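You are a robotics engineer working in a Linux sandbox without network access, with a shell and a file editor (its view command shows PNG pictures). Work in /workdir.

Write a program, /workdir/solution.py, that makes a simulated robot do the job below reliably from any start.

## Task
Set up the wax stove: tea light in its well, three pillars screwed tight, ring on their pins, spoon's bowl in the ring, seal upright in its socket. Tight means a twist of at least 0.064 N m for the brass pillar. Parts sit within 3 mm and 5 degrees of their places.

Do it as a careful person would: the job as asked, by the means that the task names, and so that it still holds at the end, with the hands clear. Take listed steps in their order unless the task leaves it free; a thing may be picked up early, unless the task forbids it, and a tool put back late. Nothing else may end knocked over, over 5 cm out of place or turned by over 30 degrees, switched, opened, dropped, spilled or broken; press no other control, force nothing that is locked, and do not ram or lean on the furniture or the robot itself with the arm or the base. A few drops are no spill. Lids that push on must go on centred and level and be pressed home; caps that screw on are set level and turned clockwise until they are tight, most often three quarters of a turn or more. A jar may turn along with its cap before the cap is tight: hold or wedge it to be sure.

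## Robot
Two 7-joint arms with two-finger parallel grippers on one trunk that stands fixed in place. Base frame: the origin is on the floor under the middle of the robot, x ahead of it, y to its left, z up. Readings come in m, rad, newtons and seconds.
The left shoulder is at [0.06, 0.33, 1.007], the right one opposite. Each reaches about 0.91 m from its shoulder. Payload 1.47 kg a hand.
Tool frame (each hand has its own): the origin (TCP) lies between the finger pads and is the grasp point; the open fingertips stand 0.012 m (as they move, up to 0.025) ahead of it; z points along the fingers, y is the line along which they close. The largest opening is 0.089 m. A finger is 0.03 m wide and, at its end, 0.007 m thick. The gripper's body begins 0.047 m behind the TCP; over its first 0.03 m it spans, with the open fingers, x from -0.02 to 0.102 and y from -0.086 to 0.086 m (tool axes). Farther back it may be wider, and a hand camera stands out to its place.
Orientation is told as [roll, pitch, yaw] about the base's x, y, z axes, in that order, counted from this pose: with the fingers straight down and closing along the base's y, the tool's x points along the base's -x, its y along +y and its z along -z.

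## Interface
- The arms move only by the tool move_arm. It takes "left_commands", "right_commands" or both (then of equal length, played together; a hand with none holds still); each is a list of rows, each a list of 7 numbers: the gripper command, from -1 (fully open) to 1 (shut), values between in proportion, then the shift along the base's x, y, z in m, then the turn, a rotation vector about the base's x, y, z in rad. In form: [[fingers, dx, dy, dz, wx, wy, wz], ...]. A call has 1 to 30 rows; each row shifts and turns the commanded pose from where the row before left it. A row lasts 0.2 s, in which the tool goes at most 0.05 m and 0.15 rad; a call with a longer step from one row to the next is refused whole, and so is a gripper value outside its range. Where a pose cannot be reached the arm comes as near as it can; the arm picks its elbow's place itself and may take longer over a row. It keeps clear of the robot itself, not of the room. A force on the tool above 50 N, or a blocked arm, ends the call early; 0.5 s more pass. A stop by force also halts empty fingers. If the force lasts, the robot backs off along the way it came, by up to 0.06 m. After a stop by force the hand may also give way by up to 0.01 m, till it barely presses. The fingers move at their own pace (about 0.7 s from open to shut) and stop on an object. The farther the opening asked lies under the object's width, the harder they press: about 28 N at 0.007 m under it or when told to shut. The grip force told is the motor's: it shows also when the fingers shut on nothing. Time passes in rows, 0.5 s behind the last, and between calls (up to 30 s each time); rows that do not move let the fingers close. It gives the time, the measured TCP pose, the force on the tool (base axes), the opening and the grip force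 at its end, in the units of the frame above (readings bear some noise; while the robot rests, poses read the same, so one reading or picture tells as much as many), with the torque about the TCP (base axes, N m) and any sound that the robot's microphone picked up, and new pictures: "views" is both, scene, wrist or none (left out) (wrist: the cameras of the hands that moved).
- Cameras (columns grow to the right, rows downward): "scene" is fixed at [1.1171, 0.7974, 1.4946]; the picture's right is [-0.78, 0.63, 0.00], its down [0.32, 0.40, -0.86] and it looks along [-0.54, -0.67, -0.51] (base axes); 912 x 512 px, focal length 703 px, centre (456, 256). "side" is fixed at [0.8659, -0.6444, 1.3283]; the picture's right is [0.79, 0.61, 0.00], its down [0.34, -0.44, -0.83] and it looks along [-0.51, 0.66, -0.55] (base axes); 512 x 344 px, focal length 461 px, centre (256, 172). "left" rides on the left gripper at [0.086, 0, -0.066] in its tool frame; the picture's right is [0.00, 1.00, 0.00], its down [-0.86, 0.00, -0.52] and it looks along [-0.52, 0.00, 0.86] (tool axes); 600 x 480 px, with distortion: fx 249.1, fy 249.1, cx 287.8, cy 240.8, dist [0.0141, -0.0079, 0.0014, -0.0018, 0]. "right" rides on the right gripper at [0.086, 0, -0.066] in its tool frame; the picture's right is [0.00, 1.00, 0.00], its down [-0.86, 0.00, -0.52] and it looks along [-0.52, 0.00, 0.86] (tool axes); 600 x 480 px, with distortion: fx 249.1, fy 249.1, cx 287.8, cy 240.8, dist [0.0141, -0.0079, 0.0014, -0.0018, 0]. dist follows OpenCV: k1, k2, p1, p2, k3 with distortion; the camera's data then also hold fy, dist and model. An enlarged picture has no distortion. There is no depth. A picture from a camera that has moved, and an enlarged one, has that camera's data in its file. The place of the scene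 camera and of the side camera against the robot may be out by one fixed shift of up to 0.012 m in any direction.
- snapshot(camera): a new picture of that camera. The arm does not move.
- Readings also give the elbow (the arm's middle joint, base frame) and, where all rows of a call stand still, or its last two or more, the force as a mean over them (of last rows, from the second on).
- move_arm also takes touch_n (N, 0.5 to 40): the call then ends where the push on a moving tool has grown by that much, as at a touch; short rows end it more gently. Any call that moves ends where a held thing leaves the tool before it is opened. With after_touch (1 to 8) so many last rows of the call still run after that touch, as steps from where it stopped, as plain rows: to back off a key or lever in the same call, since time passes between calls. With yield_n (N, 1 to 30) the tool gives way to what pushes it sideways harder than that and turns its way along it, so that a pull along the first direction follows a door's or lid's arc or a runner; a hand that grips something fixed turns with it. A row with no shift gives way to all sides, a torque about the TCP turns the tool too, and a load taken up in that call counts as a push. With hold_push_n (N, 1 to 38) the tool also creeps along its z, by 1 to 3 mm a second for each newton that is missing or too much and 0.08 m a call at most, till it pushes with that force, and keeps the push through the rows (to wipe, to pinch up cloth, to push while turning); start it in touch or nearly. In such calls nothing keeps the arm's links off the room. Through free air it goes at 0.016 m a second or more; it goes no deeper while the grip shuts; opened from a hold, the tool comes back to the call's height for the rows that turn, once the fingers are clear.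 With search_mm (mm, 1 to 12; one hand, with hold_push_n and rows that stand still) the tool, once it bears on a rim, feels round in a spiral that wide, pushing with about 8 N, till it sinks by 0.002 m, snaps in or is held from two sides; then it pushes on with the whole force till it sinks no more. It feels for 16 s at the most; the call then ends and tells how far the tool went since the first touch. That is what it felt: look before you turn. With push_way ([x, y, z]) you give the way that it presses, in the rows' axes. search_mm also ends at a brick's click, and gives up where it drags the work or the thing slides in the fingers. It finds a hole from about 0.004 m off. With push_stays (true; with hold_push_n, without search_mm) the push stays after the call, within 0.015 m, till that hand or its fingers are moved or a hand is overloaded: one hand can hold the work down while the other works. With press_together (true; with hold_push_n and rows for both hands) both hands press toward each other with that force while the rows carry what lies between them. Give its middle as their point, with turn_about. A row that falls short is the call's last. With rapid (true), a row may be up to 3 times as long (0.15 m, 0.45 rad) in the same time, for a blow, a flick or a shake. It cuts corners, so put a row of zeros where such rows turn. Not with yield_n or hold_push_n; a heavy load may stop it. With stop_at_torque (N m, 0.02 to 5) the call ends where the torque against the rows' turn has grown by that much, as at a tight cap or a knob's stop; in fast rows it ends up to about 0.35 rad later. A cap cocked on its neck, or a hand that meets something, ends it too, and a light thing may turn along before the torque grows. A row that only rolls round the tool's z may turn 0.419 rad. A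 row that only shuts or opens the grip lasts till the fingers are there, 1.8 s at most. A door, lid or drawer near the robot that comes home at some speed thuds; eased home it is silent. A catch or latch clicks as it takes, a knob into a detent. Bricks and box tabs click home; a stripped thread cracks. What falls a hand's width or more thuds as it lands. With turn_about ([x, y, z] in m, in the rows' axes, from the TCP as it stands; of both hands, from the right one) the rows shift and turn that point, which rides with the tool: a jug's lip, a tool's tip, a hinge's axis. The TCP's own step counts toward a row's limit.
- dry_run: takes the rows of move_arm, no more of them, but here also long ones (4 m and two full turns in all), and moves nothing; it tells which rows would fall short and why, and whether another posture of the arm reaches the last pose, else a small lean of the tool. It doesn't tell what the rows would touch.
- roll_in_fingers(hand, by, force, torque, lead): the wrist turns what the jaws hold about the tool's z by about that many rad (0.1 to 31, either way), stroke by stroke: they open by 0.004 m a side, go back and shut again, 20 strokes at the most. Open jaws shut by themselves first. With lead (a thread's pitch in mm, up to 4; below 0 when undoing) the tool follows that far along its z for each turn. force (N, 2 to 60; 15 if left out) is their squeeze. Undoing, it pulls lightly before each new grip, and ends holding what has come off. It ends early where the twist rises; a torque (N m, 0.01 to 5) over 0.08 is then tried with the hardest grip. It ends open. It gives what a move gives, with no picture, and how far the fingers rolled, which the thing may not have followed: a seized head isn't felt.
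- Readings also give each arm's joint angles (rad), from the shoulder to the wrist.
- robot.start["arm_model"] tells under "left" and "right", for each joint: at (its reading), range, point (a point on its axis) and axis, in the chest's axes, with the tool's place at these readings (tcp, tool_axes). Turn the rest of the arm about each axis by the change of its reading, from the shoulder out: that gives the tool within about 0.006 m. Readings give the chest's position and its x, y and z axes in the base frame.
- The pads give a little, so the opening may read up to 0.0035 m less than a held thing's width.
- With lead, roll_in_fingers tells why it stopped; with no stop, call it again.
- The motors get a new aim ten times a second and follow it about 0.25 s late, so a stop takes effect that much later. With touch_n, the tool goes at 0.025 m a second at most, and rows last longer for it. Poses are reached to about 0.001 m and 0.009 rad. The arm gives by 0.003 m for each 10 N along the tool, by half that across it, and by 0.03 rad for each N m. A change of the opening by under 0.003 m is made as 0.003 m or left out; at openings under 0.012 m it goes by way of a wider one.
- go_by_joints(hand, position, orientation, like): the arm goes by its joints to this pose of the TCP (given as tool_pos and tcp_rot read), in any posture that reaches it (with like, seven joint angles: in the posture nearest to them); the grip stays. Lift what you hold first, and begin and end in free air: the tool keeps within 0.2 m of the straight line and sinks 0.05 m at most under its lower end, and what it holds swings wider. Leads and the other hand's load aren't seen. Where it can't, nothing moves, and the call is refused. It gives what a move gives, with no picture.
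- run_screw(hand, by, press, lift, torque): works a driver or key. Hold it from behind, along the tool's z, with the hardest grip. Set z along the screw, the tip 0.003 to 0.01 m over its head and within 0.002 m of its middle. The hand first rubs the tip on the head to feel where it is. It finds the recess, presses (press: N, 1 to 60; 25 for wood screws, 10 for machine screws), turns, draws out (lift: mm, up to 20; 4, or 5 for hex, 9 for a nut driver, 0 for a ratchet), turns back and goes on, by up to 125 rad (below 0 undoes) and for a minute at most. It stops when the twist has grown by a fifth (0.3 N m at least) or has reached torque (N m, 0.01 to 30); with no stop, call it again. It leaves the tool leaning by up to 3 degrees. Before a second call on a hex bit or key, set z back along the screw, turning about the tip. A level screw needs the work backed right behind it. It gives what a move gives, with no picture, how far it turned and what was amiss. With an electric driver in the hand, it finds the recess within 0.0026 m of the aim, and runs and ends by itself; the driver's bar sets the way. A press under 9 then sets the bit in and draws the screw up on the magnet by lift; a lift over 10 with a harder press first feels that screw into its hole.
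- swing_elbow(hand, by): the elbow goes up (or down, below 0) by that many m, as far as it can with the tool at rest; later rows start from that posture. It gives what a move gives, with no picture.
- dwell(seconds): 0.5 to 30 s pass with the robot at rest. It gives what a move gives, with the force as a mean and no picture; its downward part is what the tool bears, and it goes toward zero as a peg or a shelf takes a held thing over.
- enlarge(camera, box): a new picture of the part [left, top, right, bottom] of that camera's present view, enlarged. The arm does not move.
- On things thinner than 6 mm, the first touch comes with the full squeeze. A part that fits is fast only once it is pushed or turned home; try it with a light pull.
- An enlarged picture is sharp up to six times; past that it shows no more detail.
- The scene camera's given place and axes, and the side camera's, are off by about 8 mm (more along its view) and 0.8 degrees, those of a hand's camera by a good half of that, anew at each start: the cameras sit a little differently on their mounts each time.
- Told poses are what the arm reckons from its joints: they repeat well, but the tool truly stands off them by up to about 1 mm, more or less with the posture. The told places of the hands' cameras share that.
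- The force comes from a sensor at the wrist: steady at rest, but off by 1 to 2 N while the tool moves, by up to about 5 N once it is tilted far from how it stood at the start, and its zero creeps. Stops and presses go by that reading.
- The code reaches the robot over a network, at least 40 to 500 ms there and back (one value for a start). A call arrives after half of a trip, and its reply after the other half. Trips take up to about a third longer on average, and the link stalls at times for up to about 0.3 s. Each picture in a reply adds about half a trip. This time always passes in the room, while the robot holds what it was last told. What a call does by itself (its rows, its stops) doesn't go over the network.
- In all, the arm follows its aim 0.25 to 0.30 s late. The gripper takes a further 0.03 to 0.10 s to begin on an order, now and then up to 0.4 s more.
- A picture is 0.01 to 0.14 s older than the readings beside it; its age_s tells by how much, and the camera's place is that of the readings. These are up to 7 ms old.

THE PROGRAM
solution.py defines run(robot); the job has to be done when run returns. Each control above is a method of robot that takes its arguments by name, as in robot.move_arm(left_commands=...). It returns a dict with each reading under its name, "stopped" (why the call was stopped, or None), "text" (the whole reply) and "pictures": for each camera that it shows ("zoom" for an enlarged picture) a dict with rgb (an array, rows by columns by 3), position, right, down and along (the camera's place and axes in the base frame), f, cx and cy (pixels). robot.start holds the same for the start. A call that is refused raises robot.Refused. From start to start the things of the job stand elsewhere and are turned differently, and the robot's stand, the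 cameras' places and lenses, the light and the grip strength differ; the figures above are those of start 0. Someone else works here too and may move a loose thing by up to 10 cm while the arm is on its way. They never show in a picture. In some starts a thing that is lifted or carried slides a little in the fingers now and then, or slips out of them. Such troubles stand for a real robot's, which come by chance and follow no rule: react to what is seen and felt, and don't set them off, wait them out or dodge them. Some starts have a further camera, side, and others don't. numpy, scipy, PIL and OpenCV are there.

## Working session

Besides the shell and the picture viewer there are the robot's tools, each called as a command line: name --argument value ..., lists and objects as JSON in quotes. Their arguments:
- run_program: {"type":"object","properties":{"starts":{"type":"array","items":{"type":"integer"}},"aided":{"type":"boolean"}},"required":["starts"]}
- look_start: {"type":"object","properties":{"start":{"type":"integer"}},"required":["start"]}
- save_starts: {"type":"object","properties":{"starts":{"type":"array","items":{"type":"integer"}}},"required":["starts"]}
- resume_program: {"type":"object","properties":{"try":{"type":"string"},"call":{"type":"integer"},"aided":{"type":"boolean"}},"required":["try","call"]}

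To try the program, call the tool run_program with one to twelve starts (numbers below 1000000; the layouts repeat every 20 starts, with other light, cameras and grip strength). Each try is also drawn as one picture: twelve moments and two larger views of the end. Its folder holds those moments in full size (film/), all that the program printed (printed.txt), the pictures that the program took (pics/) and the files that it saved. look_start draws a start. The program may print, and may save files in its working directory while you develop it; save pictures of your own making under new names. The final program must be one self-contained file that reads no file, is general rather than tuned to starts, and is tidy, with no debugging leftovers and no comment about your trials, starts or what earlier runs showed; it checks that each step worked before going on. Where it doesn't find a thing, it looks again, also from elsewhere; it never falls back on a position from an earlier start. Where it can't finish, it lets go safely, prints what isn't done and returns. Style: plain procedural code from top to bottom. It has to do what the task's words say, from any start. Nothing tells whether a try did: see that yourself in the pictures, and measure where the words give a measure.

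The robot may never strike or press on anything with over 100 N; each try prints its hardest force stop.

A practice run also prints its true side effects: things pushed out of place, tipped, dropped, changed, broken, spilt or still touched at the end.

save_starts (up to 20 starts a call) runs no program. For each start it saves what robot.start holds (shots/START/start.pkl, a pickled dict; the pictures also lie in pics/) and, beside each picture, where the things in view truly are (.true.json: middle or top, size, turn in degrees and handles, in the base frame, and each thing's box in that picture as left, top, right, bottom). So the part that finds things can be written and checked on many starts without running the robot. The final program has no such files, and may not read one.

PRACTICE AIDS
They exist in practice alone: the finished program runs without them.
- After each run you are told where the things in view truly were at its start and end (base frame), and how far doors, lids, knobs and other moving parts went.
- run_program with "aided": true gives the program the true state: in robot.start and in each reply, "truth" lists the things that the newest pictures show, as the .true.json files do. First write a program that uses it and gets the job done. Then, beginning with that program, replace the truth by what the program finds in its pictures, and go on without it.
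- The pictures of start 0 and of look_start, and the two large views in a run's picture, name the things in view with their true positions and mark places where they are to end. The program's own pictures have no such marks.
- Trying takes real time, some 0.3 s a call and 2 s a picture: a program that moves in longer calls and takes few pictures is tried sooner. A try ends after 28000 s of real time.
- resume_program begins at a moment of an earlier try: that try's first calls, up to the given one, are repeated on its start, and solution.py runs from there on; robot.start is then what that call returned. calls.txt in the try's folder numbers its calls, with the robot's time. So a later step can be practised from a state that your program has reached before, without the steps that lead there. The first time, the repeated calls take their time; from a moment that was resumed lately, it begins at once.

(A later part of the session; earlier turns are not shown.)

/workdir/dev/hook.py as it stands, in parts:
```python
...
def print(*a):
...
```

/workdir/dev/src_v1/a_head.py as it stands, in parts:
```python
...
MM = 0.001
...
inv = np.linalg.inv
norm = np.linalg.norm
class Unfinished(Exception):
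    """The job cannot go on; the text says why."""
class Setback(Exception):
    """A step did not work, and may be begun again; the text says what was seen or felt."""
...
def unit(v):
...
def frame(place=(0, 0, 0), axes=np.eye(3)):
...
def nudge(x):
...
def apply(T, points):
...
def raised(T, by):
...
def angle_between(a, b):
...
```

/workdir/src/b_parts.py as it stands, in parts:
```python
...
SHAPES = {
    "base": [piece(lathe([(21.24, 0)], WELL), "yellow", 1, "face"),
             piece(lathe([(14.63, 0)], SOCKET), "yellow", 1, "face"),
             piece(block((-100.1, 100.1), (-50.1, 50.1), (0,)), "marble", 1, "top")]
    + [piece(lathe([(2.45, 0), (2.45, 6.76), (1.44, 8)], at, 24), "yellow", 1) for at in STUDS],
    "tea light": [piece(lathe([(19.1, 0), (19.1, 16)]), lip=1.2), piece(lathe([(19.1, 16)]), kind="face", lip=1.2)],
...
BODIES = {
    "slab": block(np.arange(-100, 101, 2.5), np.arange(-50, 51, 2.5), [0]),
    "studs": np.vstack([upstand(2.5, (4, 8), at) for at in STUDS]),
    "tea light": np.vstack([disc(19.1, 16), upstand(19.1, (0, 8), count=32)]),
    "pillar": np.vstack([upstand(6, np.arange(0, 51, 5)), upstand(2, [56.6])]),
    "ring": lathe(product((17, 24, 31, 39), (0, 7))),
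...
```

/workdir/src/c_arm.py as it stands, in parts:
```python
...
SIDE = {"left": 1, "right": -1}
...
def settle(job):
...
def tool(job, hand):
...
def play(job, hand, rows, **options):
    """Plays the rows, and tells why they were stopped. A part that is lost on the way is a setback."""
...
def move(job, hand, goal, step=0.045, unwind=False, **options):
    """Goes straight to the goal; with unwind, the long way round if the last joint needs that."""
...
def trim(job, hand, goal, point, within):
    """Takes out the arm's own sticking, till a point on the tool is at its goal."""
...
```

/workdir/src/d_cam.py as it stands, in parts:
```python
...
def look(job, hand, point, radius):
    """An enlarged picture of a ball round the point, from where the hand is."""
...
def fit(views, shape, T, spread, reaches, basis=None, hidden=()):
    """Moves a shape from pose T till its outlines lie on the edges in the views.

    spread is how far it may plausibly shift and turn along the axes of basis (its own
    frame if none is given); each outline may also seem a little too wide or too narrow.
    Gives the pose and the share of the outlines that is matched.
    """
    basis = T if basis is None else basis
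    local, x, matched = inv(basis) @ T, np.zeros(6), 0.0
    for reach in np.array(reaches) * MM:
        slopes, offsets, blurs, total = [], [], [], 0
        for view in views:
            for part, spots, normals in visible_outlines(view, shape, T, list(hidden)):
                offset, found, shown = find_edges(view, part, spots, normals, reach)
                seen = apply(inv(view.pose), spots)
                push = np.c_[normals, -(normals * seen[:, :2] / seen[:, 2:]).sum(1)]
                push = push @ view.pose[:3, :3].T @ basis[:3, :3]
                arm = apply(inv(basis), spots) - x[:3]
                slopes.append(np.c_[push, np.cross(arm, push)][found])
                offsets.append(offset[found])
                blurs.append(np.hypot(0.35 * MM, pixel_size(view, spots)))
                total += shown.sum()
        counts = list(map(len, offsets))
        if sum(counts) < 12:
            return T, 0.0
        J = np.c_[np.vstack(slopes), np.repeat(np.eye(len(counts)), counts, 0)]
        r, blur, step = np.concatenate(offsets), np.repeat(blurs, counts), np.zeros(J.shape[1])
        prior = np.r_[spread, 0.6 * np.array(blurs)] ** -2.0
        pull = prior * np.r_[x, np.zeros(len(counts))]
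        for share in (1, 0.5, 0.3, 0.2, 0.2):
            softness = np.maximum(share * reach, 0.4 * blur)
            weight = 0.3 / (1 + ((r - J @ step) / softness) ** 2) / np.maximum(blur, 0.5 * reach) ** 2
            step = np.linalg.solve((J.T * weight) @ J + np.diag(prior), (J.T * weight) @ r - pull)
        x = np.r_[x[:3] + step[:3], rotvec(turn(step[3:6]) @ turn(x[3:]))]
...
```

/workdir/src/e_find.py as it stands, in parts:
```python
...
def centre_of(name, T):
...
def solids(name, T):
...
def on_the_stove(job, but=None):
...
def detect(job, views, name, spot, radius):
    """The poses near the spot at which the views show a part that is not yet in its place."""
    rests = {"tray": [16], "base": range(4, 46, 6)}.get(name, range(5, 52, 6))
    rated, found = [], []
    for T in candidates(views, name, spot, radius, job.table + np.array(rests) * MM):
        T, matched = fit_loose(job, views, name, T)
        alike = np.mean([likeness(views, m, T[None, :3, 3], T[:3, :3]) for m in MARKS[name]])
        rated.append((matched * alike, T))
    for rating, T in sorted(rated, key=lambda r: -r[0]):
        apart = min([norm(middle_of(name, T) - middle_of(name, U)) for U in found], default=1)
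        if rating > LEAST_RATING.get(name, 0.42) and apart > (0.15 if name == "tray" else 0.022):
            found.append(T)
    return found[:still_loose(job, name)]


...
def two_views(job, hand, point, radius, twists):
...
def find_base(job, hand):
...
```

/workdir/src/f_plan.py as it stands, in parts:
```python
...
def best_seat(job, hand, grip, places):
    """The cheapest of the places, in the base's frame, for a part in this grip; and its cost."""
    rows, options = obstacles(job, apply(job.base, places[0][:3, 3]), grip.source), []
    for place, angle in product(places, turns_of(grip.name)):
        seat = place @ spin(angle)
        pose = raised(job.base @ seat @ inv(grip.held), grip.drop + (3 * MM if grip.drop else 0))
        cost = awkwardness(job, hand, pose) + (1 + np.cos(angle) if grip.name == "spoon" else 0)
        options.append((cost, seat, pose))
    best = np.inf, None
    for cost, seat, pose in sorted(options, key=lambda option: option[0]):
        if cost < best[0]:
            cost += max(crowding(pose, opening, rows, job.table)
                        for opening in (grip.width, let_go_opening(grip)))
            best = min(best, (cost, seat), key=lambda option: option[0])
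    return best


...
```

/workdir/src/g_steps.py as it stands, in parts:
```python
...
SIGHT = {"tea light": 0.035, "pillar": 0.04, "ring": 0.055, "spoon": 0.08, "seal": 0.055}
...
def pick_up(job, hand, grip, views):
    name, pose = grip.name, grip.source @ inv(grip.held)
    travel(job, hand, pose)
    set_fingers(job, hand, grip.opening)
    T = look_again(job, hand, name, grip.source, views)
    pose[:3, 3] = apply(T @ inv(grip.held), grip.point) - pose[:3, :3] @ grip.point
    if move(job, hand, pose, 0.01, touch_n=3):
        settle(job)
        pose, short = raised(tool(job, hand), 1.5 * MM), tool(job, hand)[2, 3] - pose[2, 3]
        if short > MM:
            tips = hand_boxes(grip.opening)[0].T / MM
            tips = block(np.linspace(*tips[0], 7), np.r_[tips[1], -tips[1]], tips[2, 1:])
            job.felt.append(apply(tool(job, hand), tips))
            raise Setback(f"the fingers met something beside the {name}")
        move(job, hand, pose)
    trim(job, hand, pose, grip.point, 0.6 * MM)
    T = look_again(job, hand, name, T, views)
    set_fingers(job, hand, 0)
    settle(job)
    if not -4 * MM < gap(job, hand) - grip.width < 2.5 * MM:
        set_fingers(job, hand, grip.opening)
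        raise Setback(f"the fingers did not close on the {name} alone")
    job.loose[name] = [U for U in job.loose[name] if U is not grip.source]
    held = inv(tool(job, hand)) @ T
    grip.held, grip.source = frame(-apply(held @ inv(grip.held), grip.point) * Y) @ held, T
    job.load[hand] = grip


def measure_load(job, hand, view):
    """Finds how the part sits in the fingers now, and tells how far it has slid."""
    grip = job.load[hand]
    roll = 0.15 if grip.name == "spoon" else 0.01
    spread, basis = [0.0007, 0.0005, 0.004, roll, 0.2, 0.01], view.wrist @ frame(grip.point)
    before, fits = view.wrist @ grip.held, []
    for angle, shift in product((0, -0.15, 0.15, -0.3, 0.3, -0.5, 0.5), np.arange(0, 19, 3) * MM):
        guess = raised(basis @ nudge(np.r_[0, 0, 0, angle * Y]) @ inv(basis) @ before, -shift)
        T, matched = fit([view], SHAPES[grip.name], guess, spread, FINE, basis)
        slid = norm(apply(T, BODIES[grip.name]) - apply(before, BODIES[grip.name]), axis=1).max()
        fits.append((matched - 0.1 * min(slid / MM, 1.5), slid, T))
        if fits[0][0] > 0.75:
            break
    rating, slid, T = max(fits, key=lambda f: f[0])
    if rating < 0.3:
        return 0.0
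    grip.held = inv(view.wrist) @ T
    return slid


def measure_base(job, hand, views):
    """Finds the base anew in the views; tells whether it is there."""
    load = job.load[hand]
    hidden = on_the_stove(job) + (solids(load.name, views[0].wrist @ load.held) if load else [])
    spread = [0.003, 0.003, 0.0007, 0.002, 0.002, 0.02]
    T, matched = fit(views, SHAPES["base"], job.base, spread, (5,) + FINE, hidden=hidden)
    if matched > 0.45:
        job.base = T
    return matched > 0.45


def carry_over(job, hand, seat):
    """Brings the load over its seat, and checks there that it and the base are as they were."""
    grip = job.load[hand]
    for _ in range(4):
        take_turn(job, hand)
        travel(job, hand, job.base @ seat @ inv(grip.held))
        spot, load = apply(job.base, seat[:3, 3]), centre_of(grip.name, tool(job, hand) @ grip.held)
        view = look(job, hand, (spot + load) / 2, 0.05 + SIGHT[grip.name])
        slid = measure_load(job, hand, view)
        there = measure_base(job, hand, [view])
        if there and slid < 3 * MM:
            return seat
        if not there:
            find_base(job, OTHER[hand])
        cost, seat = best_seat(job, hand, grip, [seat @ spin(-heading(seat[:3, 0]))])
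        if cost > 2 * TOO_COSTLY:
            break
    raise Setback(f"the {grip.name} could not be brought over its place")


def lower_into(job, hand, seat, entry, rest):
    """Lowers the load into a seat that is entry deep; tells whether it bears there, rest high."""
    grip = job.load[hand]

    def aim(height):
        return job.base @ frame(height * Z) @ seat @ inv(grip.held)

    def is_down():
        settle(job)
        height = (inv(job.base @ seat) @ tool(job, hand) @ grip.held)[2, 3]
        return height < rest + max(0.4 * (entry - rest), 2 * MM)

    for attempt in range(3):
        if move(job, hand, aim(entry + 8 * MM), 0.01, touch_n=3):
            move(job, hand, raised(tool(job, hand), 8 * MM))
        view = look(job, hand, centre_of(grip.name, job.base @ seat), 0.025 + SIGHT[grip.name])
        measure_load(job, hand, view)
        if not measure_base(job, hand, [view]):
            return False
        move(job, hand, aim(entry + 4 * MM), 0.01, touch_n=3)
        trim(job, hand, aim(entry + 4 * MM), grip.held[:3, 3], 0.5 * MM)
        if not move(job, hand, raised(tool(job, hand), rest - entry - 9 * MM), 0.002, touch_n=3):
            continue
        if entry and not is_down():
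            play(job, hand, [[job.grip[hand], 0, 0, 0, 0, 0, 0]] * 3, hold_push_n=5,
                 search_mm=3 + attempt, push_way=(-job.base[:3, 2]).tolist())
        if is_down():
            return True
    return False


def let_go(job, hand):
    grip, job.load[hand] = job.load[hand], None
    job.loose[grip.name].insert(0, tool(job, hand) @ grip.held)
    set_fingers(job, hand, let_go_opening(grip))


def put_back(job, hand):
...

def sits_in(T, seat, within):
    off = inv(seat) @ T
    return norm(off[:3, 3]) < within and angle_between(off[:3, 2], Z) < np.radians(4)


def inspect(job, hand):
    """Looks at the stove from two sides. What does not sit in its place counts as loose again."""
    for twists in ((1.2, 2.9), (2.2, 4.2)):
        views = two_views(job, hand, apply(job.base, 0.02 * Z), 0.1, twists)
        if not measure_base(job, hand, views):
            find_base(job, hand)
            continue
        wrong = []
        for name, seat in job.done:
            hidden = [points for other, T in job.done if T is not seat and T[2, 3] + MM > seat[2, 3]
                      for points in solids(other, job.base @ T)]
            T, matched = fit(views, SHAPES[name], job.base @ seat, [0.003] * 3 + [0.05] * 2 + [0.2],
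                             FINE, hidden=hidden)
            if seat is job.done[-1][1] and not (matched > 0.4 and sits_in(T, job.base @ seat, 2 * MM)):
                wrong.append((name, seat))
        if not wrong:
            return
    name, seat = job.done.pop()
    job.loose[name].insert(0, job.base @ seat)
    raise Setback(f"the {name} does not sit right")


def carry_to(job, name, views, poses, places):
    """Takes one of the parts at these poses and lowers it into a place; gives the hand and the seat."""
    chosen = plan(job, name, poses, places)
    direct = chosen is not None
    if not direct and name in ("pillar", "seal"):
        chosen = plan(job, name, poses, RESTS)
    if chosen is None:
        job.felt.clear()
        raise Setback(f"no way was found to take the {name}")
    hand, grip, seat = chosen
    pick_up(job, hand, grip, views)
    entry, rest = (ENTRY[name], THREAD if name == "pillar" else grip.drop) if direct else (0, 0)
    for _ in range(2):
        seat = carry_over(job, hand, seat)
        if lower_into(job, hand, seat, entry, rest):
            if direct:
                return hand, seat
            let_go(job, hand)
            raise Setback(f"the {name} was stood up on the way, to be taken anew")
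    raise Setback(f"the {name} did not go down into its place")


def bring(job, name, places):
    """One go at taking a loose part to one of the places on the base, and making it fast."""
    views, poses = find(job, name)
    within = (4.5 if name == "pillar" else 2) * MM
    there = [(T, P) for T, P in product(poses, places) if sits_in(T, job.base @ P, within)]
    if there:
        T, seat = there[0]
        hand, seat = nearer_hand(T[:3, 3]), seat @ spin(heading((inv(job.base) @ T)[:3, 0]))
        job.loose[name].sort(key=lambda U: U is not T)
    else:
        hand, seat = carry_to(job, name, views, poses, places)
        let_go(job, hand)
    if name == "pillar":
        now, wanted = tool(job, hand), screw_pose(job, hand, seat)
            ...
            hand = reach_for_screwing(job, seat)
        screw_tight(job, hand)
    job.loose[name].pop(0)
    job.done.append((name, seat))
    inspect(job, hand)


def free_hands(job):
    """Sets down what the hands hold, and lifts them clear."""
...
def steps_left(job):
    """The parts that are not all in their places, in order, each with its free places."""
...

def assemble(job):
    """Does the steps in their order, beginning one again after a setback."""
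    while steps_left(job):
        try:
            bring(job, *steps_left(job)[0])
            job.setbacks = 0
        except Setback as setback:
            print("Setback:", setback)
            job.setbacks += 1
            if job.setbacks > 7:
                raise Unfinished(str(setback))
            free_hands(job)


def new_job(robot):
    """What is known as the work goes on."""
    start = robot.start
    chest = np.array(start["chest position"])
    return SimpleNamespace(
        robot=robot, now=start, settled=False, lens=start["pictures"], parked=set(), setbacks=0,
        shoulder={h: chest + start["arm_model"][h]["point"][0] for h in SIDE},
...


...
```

View /tmp/o.png

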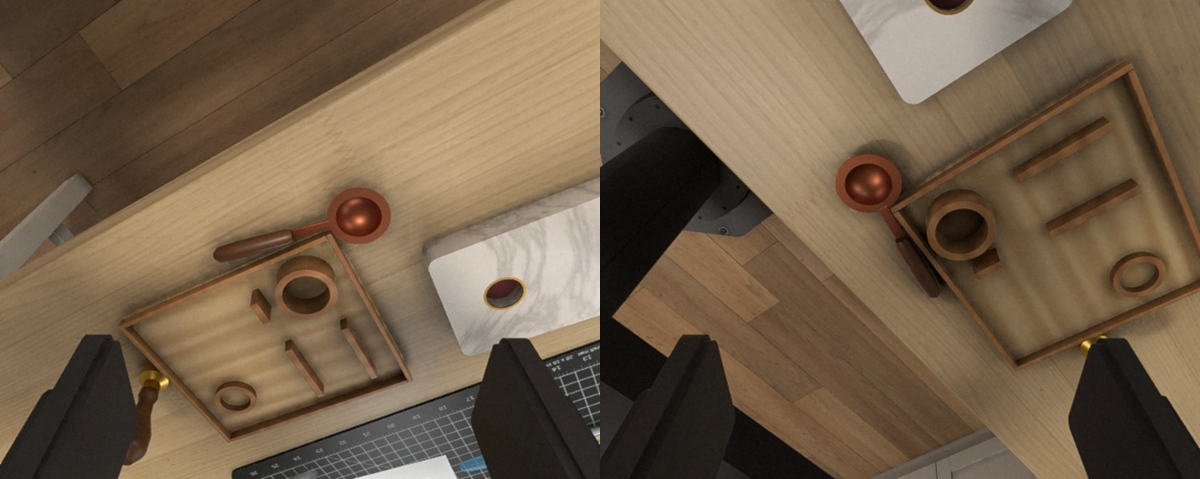

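```bash
cd /workdir && cp -r src dev/src_v2 && python3 - <<'E'
import re
def sub(f,a,b,n=1):
    s=open(f).read(); assert s.count(a)>=1,(f,a); open(f,'w').write(s.replace(a,b) if n==0 else s.replace(a,b,n))
sub('src/d_cam.py','''    Gives the pose and the share of the outlines that is matched.
''','''    Gives the pose and the share of the outlines that is matched. That share is not a
    number, and so neither high nor low, where too little of them is in view.
''')
sub('src/d_cam.py','''        if sum(counts) < 12:
            return T, 0.0
''','''        if total < 22:
            return basis @ local, np.nan
        if sum(counts) < 8:
            return T, 0.0
''')
sub('src/e_find.py','rated.append((matched * alike, T))','rated.append((np.nan_to_num(matched) * alike, T))')
sub('src/f_plan.py','grip.drop + (3 * MM if grip.drop else 0))','3 * grip.drop)')
g='src/g_steps.py'
s=open(g).read()
a=s.index('def measure_load'); b=s.index('def carry_over')
s=s[:a]+'''def measure_load(job, hand, view):
    """Finds how the part sits in the fingers now, and tells how far it has slid."""
    grip = job.load[hand]
    across = view.wrist[:3, 1]
    basis = frame(apply(view.wrist, grip.point), np.c_[unit(np.cross(Z, across)), across,
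                                                       unit(np.cross(np.cross(Z, across), across))])
    spread = [0.0004, 0.0005, 0.004, 0.15 if grip.name == "spoon" else 0.01, 0.2, 0.01]
    before, fits = view.wrist @ grip.taken, []
    for angle, shift in product((0, -0.15, 0.15, -0.3, 0.3, -0.5, 0.5), (0, 3, 6, 9, 12, 15, 18, -3, -6)):
        guess = basis @ nudge(np.r_[shift * MM * Z, angle * Y]) @ inv(basis) @ before
        T, matched = fit([view], SHAPES[grip.name], guess, spread, FINE, basis)
        slid = norm(apply(T, BODIES[grip.name]) - apply(before, BODIES[grip.name]), axis=1).max()
        fits.append((np.nan_to_num(matched) - 0.05 * min(slid / MM, 2), slid, T))
        if fits[0][0] > 0.9:
            break
    rating, slid, T = max(fits, key=lambda f: f[0])
    if rating < 0.3:
        return 0.0
    grip.held = inv(view.wrist) @ T
    if slid > 2.5 * MM:
        grip.taken = grip.held
    return slid


def measure_base(job, hand, views):
    """Finds the base anew in the views; false if they show that it is not where it was."""
    load = job.load[hand]
    hidden = on_the_stove(job) + (solids(load.name, views[0].wrist @ load.held) if load else [])
    spread = [0.003, 0.003, 0.0007, 0.002, 0.002, 0.02]
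    T, matched = fit(views, SHAPES["base"], job.base, spread, (5,) + FINE, hidden=hidden)
    if matched < 0.45:
        return False
    job.base = T
    return True


'''+s[b:]
s=s.replace('''    grip.held, grip.source = frame(-apply(held @ inv(grip.held), grip.point) * Y) @ held, T
    job.load[hand] = grip
''','''    grip.held = grip.taken = frame(-apply(held @ inv(grip.held), grip.point) * Y) @ held
    grip.source, job.load[hand] = T, grip
''')
a=s.index('def lower_into'); b=s.index('def let_go(')
s=s[:a]+'''def lower_into(job, hand, seat, entry, rest):
    """Lowers the load into a seat that is entry deep; tells whether it bears there, rest high."""
    grip = job.load[hand]
    slack = max(0.4 * (entry - rest), 2 * MM)

    def aim(height):
        return job.base @ frame(height * Z) @ seat @ inv(grip.held)

    def short():
        settle(job)
        return (inv(job.base @ seat) @ tool(job, hand) @ grip.held)[2, 3] - rest

    def look_at_load():
        view = look(job, hand, centre_of(grip.name, job.base @ seat), 0.025 + SIGHT[grip.name])
        measure_load(job, hand, view)
        return view

    for attempt in range(3):
        if move(job, hand, aim(entry + 8 * MM), 0.01, touch_n=3):
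            move(job, hand, raised(tool(job, hand), 8 * MM))
        if not measure_base(job, hand, [look_at_load()]):
            return False
        move(job, hand, aim(entry + 4 * MM), 0.01, touch_n=3)
        trim(job, hand, aim(entry + 4 * MM), grip.held[:3, 3], 0.5 * MM)
        if not move(job, hand, raised(tool(job, hand), rest - entry - 9 * MM), 0.002, touch_n=3):
            look_at_load()  # a part may give way in the fingers before its seat is felt
            if short() < -3 * MM:
                continue
        elif entry and short() > slack and grip.name != "spoon":
            play(job, hand, [[job.grip[hand], 0, 0, 0, 0, 0, 0]] * 3, hold_push_n=5,
                 search_mm=3 + attempt, push_way=(-job.base[:3, 2]).tolist())
        if short() < slack:
            return True
    return False


'''+s[b:]
a=s.index('def sits_in'); b=s.index('def carry_to')
s=s[:a]+'''def sits_in(T, seat, within):
    off = inv(seat) @ T
    return max(norm(off[:2, 3]), abs(off[2, 3])) < within and angle_between(off[:3, 2], Z) < np.radians(4)


def misplaced(job, views):
    """Those of the parts put on the stove that the views show not to sit in their places."""
    for name, seat in job.done:
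        hidden = [points for other, T in job.done if T is not seat and T[2, 3] + MM > seat[2, 3]
                  for points in solids(other, job.base @ T)]
        T, matched = fit(views, SHAPES[name], job.base @ seat, [0.003] * 3 + [0.05] * 2 + [0.2],
                         FINE, hidden=hidden)
        newest = seat is job.done[-1][1]
        if matched < 0.35 or newest and not (matched > 0 and sits_in(T, job.base @ seat, 2 * MM)):
            yield name, seat


def inspect(job):
    """Looks at the stove from several sides. What does not sit in its place counts as loose again."""
    hand, wrong = min(SIDE, key=lambda h: h in job.parked), job.done
    for twists in ((1.2, 2.9), (2.2, 4.2), (0.6, 3.6)):
        views = two_views(job, hand, apply(job.base, 0.02 * Z), 0.1, twists)
        if not measure_base(job, hand, views):
            find_base(job, hand)
            continue
        wrong = [(name, seat) for name, seat in misplaced(job, views) if any(seat is T for _, T in wrong)]
        if not wrong:
            return
    for name, seat in wrong:
        job.loose[name].insert(0, job.base @ seat)
    job.done = [(name, seat) for name, seat in job.done if not any(seat is T for _, T in wrong)]
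    raise Setback("not seen in place: " + ", ".join(name for name, _ in wrong))


'''+s[b:]
s=s.replace('''    job.done.append((name, seat))
    inspect(job, hand)
''','''    job.done.append((name, seat))
''')
a=s.index('def assemble'); b=s.index('def new_job')
s=s[:a]+'''def assemble(job):
    """Does the steps in their order, checks the stove after each, and begins one again after a setback."""
    most_done = 0
    while job.setbacks < 10:
        try:
            free_hands(job)
            if job.done or job.setbacks:
                inspect(job)
            if not steps_left(job):
                return
            if len(job.done) > most_done:
                most_done, job.setbacks = len(job.done), 0
            bring(job, *steps_left(job)[0])
        except Setback as setback:
            print("Setback:", setback)
            job.setbacks += 1
    raise Unfinished("one step failed too often")


'''+s[b:]
open(g,'w').write(s)
E
dev/build.sh
```

```text
1407 solution.py
```

run_program --starts '[64,41,42,43,45,47,48,49]' --aided true

```text
start 64: the program ran to its end; ended at 779 s after 370 calls; force stops 0; side effects: none; picture: runs/011_start64/film.png
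truly, at the start (base frame, m): marble stove base middle [0.609, 0.052, 0.774], turned -95.0 degrees; tea light middle [0.553, 0.387, 0.775], turned 42.0 degrees; brass ring middle [0.608, -0.144, 0.783], turned -92.0 degrees; melting spoon middle [0.494, -0.11, 0.767], turned -100.0 degrees; wax seal middle [0.558, -0.287, 0.801], turned 68.0 degrees; brass pillar middle [0.627, 0.369, 0.796], turned -108.0 degrees; brass pillar middle [0.61, 0.317, 0.796], turned -108.0 degrees; brass pillar middle [0.593, 0.265, 0.796], turned -108.0 degrees; spoon tray middle [0.578, -0.183, 0.772], turned -92.0 degrees; pillar tray middle [0.577, 0.328, 0.767], turned -108.0 degrees; brush cap middle [0.75, -0.257, 0.768], turned 10.0 degrees
truly, at the end (base frame, m): marble stove base middle [0.608, 0.052, 0.774], turned -94.0 degrees; tea light middle [0.611, 0.094, 0.784], turned -10.0 degrees; brass ring middle [0.612, 0.094, 0.835], turned -94.0 degrees; melting spoon middle [0.6, 0.134, 0.837], turned 107.0 degrees; wax seal middle [0.604, -0.005, 0.813], turned 98.0 degrees; brass pillar middle [0.595, 0.07, 0.81], turned 164.0 degrees; brass pillar middle [0.64, 0.092, 0.81], turned 173.0 degrees; brass pillar middle [0.599, 0.12, 0.81], turned -119.0 degrees; pillar tray middle [0.575, 0.328, 0.767], turned -108.0 degrees
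The wax stove is set up.

start 41: the program ran to its end; ended at 858 s after 350 calls; force stops 0; side effects: none; picture: runs/011_start41/film.png
truly, at the start (base frame, m): marble stove base middle [0.627, -0.05, 0.774], turned -47.0 degrees; tea light middle [0.541, 0.19, 0.768], turned 151.0 degrees; brass ring middle [0.669, -0.272, 0.783], turned -90.0 degrees; melting spoon middle [0.536, -0.35, 0.776], turned 136.0 degrees; wax seal middle [0.649, -0.358, 0.809], turned 141.0 degrees; brass pillar middle [0.694, 0.232, 0.796], turned -95.0 degrees; brass pillar middle [0.689, 0.177, 0.796], turned -95.0 degrees; brass pillar middle [0.685, 0.122, 0.796], turned -95.0 degrees
truly, at the end (base frame, m): marble stove base middle [0.619, -0.048, 0.774], turned -45.0 degrees; tea light middle [0.59, -0.018, 0.784], turned 137.0 degrees; brass ring middle [0.589, -0.018, 0.835], turned -45.0 degrees; melting spoon middle [0.554, 0.007, 0.837], turned 145.0 degrees; wax seal middle [0.659, -0.089, 0.813], turned 179.0 degrees; brass pillar middle [0.61, 0.002, 0.81], turned -107.0 degrees; brass pillar middle [0.561, -0.01, 0.81], turned -49.0 degrees; brass pillar middle [0.597, -0.046, 0.81], turned -42.0 degrees
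The wax stove is set up.

start 42: the program ran to its end; ended at 1119 s after 518 calls; force stops 0; side effects: stove pillar b on the floor; picture: runs/011_start42/film.png
truly, at the start (base frame, m): marble stove base middle [0.46, 0.138, 0.774], turned 12.0 degrees; tea light middle [0.447, 0.309, 0.775], turned 156.0 degrees; brass ring middle [0.533, -0.048, 0.783], turned -93.0 degrees; melting spoon middle [0.425, -0.079, 0.783], turned 85.0 degrees; wax seal middle [0.562, -0.229, 0.801], turned 176.0 degrees; brass pillar middle [0.533, 0.41, 0.796], turned -104.0 degrees; brass pillar middle [0.52, 0.357, 0.796], turned -104.0 degrees; brass pillar middle [0.506, 0.303, 0.796], turned -104.0 degrees; pillar tray middle [0.486, 0.365, 0.767], turned -104.0 degrees; spoon tray middle [0.502, -0.087, 0.772], turned -93.0 degrees; brush cap middle [0.65, -0.207, 0.768], turned 10.0 degrees
truly, at the end (base frame, m): marble stove base middle [0.459, 0.138, 0.774], turned 12.0 degrees; tea light middle [0.418, 0.129, 0.784], turned 99.0 degrees; brass ring middle [0.533, -0.048, 0.783], turned -93.0 degrees; melting spoon middle [0.425, -0.079, 0.783], turned 85.0 degrees; wax seal middle [0.562, -0.229, 0.801], turned 176.0 degrees; brass pillar middle [0.445, 0.12, 0.81], turned 163.0 degrees; brass pillar middle [0.367, 0.008, 0.006], turned 180.0 degrees; brass pillar middle [0.411, 0.157, 0.81], turned -137.0 degrees; sponge middle [0.66, -0.47, 0.776]; pillar tray middle [0.485, 0.365, 0.767], turned -104.0 degrees; paint rag middle [0.665, -0.635, 0.762], its own corners [[0.595, -0.573, 0.76], [0.594, -0.58, 0.762], [0.598, -0.579, 0.764], [0.601, -0.575, 0.765]], 27% lying open; mixing saucer middle [0.675, -0.34, 0.768], turned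 -90.0 degrees
truly, parts that move: heat tool switch slides from 0 (shut) to 12 (open) mm: 0 at the start, 0 to 0 on the way, 0 at the end
Setback: the pillar could not be brought over its place
Setback: no way was found to take the pillar
Setback: no way was found to take the pillar
Setback: no way was found to take the pillar
Setback: no way was found to take the pillar
Setback: no way was found to take the pillar
Setback: the pillar did not come tight
Setback: the pillar is not where it was seen
Stopped: the pillar is nowhere to be seen. Not done: pillar, ring, spoon, seal

start 43: the program ran to its end; ended at 923 s after 420 calls; force stops 0; side effects: none; picture: runs/011_start43/film.png
truly, at the start (base frame, m): marble stove base middle [0.536, 0.13, 0.774], turned -161.0 degrees; tea light middle [0.526, 0.347, 0.775], turned 62.0 degrees; brass ring middle [0.551, -0.064, 0.783], turned -99.0 degrees; melting spoon middle [0.416, -0.151, 0.773], turned 175.0 degrees; wax seal middle [0.574, -0.239, 0.801], turned -153.0 degrees; brass pillar middle [0.555, 0.439, 0.796], turned -75.0 degrees; brass pillar middle [0.569, 0.386, 0.796], turned -75.0 degrees; brass pillar middle [0.584, 0.333, 0.796], turned -75.0 degrees; spoon tray middle [0.517, -0.099, 0.772], turned -99.0 degrees; brush cap middle [0.7, -0.207, 0.768], turned 10.0 degrees; pillar tray middle [0.536, 0.377, 0.767], turned -75.0 degrees; mixing saucer middle [0.725, -0.34, 0.768], turned -90.0 degrees; water brush middle [0.762, 0.022, 0.769], turned -89.0 degrees
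truly, at the end (base frame, m): marble stove base middle [0.534, 0.131, 0.774], turned -160.0 degrees; tea light middle [0.573, 0.146, 0.784], turned 72.0 degrees; brass ring middle [0.573, 0.145, 0.835], turned -40.0 degrees; melting spoon middle [0.589, 0.106, 0.837], turned -69.0 degrees; wax seal middle [0.479, 0.111, 0.813], turned -124.0 degrees; brass pillar middle [0.592, 0.167, 0.81], turned -124.0 degrees; brass pillar middle [0.583, 0.118, 0.81], turned -36.0 degrees; brass pillar middle [0.545, 0.15, 0.81], turned -30.0 degrees; pillar tray middle [0.534, 0.377, 0.767], turned -75.0 degrees
Setback: the pillar left the fingers
Setback: the pillar could not be brought over its place
The wax stove is set up.

start 45: the program ran to its end; ended at 1297 s after 806 calls; force stops 0; side effects: none; picture: runs/011_start45/film.png
truly, at the start (base frame, m): marble stove base middle [0.576, 0.025, 0.774], turned -15.0 degrees; tea light middle [0.689, 0.284, 0.768], turned 172.0 degrees; brass ring middle [0.583, -0.155, 0.783], turned -80.0 degrees; melting spoon middle [0.528, -0.331, 0.776], turned -89.0 degrees; wax seal middle [0.6, -0.344, 0.801], turned -151.0 degrees; brass pillar middle [0.599, 0.289, 0.796], turned -82.0 degrees; brass pillar middle [0.607, 0.234, 0.796], turned -82.0 degrees; brass pillar middle [0.614, 0.18, 0.796], turned -82.0 degrees; spoon tray middle [0.563, -0.199, 0.772], turned -80.0 degrees; brush cap middle [0.75, -0.307, 0.768], turned 10.0 degrees; mixing saucer middle [0.775, -0.44, 0.768], turned -90.0 degrees; chipboard gift tag middle [0.76, 0.635, 0.761], turned -82.0 degrees; sponge middle [0.76, -0.57, 0.776]; blank white card middle [0.79, 0.765, 0.76], its own corners [[0.717, 0.815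, 0.76], [0.723, 0.707, 0.76], [0.863, 0.715, 0.76], [0.857, 0.822, 0.76]], 100% lying open; water brush middle [0.812, -0.078, 0.769], turned -89.0 degrees; scrap paper middle [0.891, -0.242, 0.763], its own corners [[0.79, -0.163, 0.763], [0.777, -0.302, 0.763], [0.992, -0.321, 0.763], [1.005, -0.182, 0.763]], 100% lying open
truly, at the end (base frame, m): marble stove base middle [0.575, 0.026, 0.774], turned -15.0 degrees; tea light middle [0.535, 0.037, 0.784], turned 174.0 degrees; brass ring middle [0.535, 0.036, 0.835], turned -15.0 degrees; melting spoon middle [0.5, 0.061, 0.837], turned 145.0 degrees; wax seal middle [0.645, -0.022, 0.823], turned -163.0 degrees; brass pillar middle [0.542, 0.065, 0.81], turned -108.0 degrees; brass pillar middle [0.555, 0.016, 0.81], turned -47.0 degrees; brass pillar middle [0.506, 0.029, 0.81], turned -35.0 degrees; water brush middle [0.812, -0.078, 0.769], turned -89.0 degrees; spoon tray middle [0.563, -0.199, 0.772], turned -80.0 degrees; pillar tray middle [0.571, 0.23, 0.767], turned -82.0 degrees; craft mat middle [0.938, -0.013, 0.761], turned -90.0 degrees; brush cap middle [0.75, -0.307, 0.768], turned 10.0 degrees; lemon pencil middle [0.838, 0.214, 0.769], turned -119.0 degrees; yellow pencil middle [0.845, 0.209, 0.769], turned -119.0 degrees; orange pencil middle [0.852, 0.205, 0.769], turned -119.0 degrees
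truly, parts that move: heat tool switch slides from 0 (shut) to 12 (open) mm: 0 at the start, 0 to 0 on the way, 0 at the end
Setback: the spoon left the fingers
Setback: the seal was stood up on the way, to be taken anew
Setback: the seal was stood up on the way, to be taken anew
Setback: the seal was stood up on the way, to be taken anew
Setback: the seal was stood up on the way, to be taken anew
Setback: the seal was stood up on the way, to be taken anew
Setback: the seal was stood up on the way, to be taken anew
Setback: the seal was stood up on the way, to be taken anew
Setback: the seal was stood up on the way, to be taken anew
Setback: the seal was stood up on the way, to be taken anew
Setback: the seal left the fingers
Stopped: one step failed too often. Not done: seal

start 47: the program ran to its end; ended at 868 s after 378 calls; force stops 0; side effects: none; picture: runs/011_start47/film.png
truly, at the start (base frame, m): marble stove base middle [0.585, 0.052, 0.774], turned 129.0 degrees; tea light middle [0.558, 0.371, 0.775], turned 144.0 degrees; brass ring middle [0.618, -0.145, 0.783], turned -90.0 degrees; melting spoon middle [0.491, -0.21, 0.767], turned 94.0 degrees; wax seal middle [0.689, -0.193, 0.801], turned 57.0 degrees; brass pillar middle [0.612, 0.366, 0.796], turned -88.0 degrees; brass pillar middle [0.615, 0.311, 0.796], turned -88.0 degrees; brass pillar middle [0.617, 0.256, 0.796], turned -88.0 degrees; spoon tray middle [0.59, -0.185, 0.772], turned -90.0 degrees; pillar tray middle [0.58, 0.31, 0.767], turned -88.0 degrees; brush cap middle [0.75, -0.257, 0.768], turned 10.0 degrees
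truly, at the end (base frame, m): marble stove base middle [0.582, 0.053, 0.774], turned 128.0 degrees; tea light middle [0.608, 0.02, 0.784], turned 12.0 degrees; brass ring middle [0.607, 0.02, 0.835], turned 128.0 degrees; melting spoon middle [0.62, -0.02, 0.837], turned -72.0 degrees; wax seal middle [0.546, 0.099, 0.813], turned 84.0 degrees; brass pillar middle [0.603, 0.049, 0.81], turned -130.0 degrees; brass pillar middle [0.634, 0.009, 0.81], turned -52.0 degrees; brass pillar middle [0.584, 0.002, 0.81], turned -29.0 degrees; pillar tray middle [0.579, 0.31, 0.767], turned -87.0 degrees
The wax stove is set up.

start 48: the program ran to its end; ended at 1079 s after 498 calls; force stops 0; side effects: none; picture: runs/011_start48/film.png
truly, at the start (base frame, m): marble stove base middle [0.633, 0.015, 0.776], turned 178.0 degrees; tea light middle [0.505, 0.237, 0.775], turned 157.0 degrees; brass ring middle [0.572, -0.162, 0.783], turned -91.0 degrees; melting spoon middle [0.57, -0.283, 0.779], turned -145.0 degrees; wax seal middle [0.419, -0.173, 0.801], turned 134.0 degrees; brass pillar middle [0.599, 0.319, 0.796], turned -91.0 degrees; brass pillar middle [0.598, 0.264, 0.796], turned -91.0 degrees; brass pillar middle [0.597, 0.209, 0.796], turned -91.0 degrees; pillar tray middle [0.563, 0.265, 0.767], turned -91.0 degrees; spoon tray middle [0.543, -0.201, 0.772], turned -91.0 degrees
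truly, at the end (base frame, m): marble stove base middle [0.631, 0.017, 0.776], turned 178.0 degrees; tea light middle [0.672, 0.016, 0.787], turned 122.0 degrees; brass ring middle [0.671, 0.016, 0.837], turned -61.0 degrees; melting spoon middle [0.703, -0.012, 0.84], turned -41.0 degrees; wax seal middle [0.572, 0.019, 0.814], turned 132.0 degrees; brass pillar middle [0.647, 0.031, 0.812], turned -40.0 degrees; brass pillar middle [0.671, -0.013, 0.812], turned -111.0 degrees; brass pillar middle [0.697, 0.03, 0.813], turned -24.0 degrees; pillar tray middle [0.562, 0.265, 0.767], turned -91.0 degrees; spoon tray middle [0.543, -0.201, 0.772], turned -91.0 degrees
truly, parts that move: heat tool switch slides from 0 (shut) to 12 (open) mm: 0 at the start, 0 to 0 on the way, 0 at the end
Setback: the tea light is not where it was seen
Setback: the pillar did not go down into its place
The wax stove is set up.

start 49: the program ran to its end; ended at 724 s after 334 calls; force stops 0; side effects: none; picture: runs/011_start49/film.png
truly, at the start (base frame, m): marble stove base middle [0.613, -0.022, 0.776], turned -95.0 degrees; tea light middle [0.481, 0.248, 0.775], turned -55.0 degrees; brass ring middle [0.538, -0.197, 0.783], turned -86.0 degrees; melting spoon middle [0.464, -0.23, 0.784], turned -86.0 degrees; wax seal middle [0.634, -0.202, 0.801], turned -119.0 degrees; brass pillar middle [0.529, 0.315, 0.796], turned -64.0 degrees; brass pillar middle [0.553, 0.265, 0.796], turned -64.0 degrees; brass pillar middle [0.577, 0.216, 0.796], turned -64.0 degrees; spoon tray middle [0.513, -0.239, 0.772], turned -86.0 degrees; pillar tray middle [0.522, 0.25, 0.767], turned -64.0 degrees
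truly, at the end (base frame, m): marble stove base middle [0.611, -0.022, 0.776], turned -95.0 degrees; tea light middle [0.615, 0.02, 0.786], turned 16.0 degrees; brass ring middle [0.613, 0.02, 0.837], turned 145.0 degrees; melting spoon middle [0.602, 0.061, 0.838], turned 104.0 degrees; wax seal middle [0.605, -0.079, 0.815], turned -98.0 degrees; brass pillar middle [0.597, -0.003, 0.811], turned -70.0 degrees; brass pillar middle [0.643, 0.018, 0.812], turned -30.0 degrees; brass pillar middle [0.602, 0.047, 0.811], turned -31.0 degrees; spoon tray middle [0.513, -0.239, 0.772], turned -86.0 degrees; pillar tray middle [0.521, 0.25, 0.767], turned -64.0 degrees
The wax stove is set up.
```

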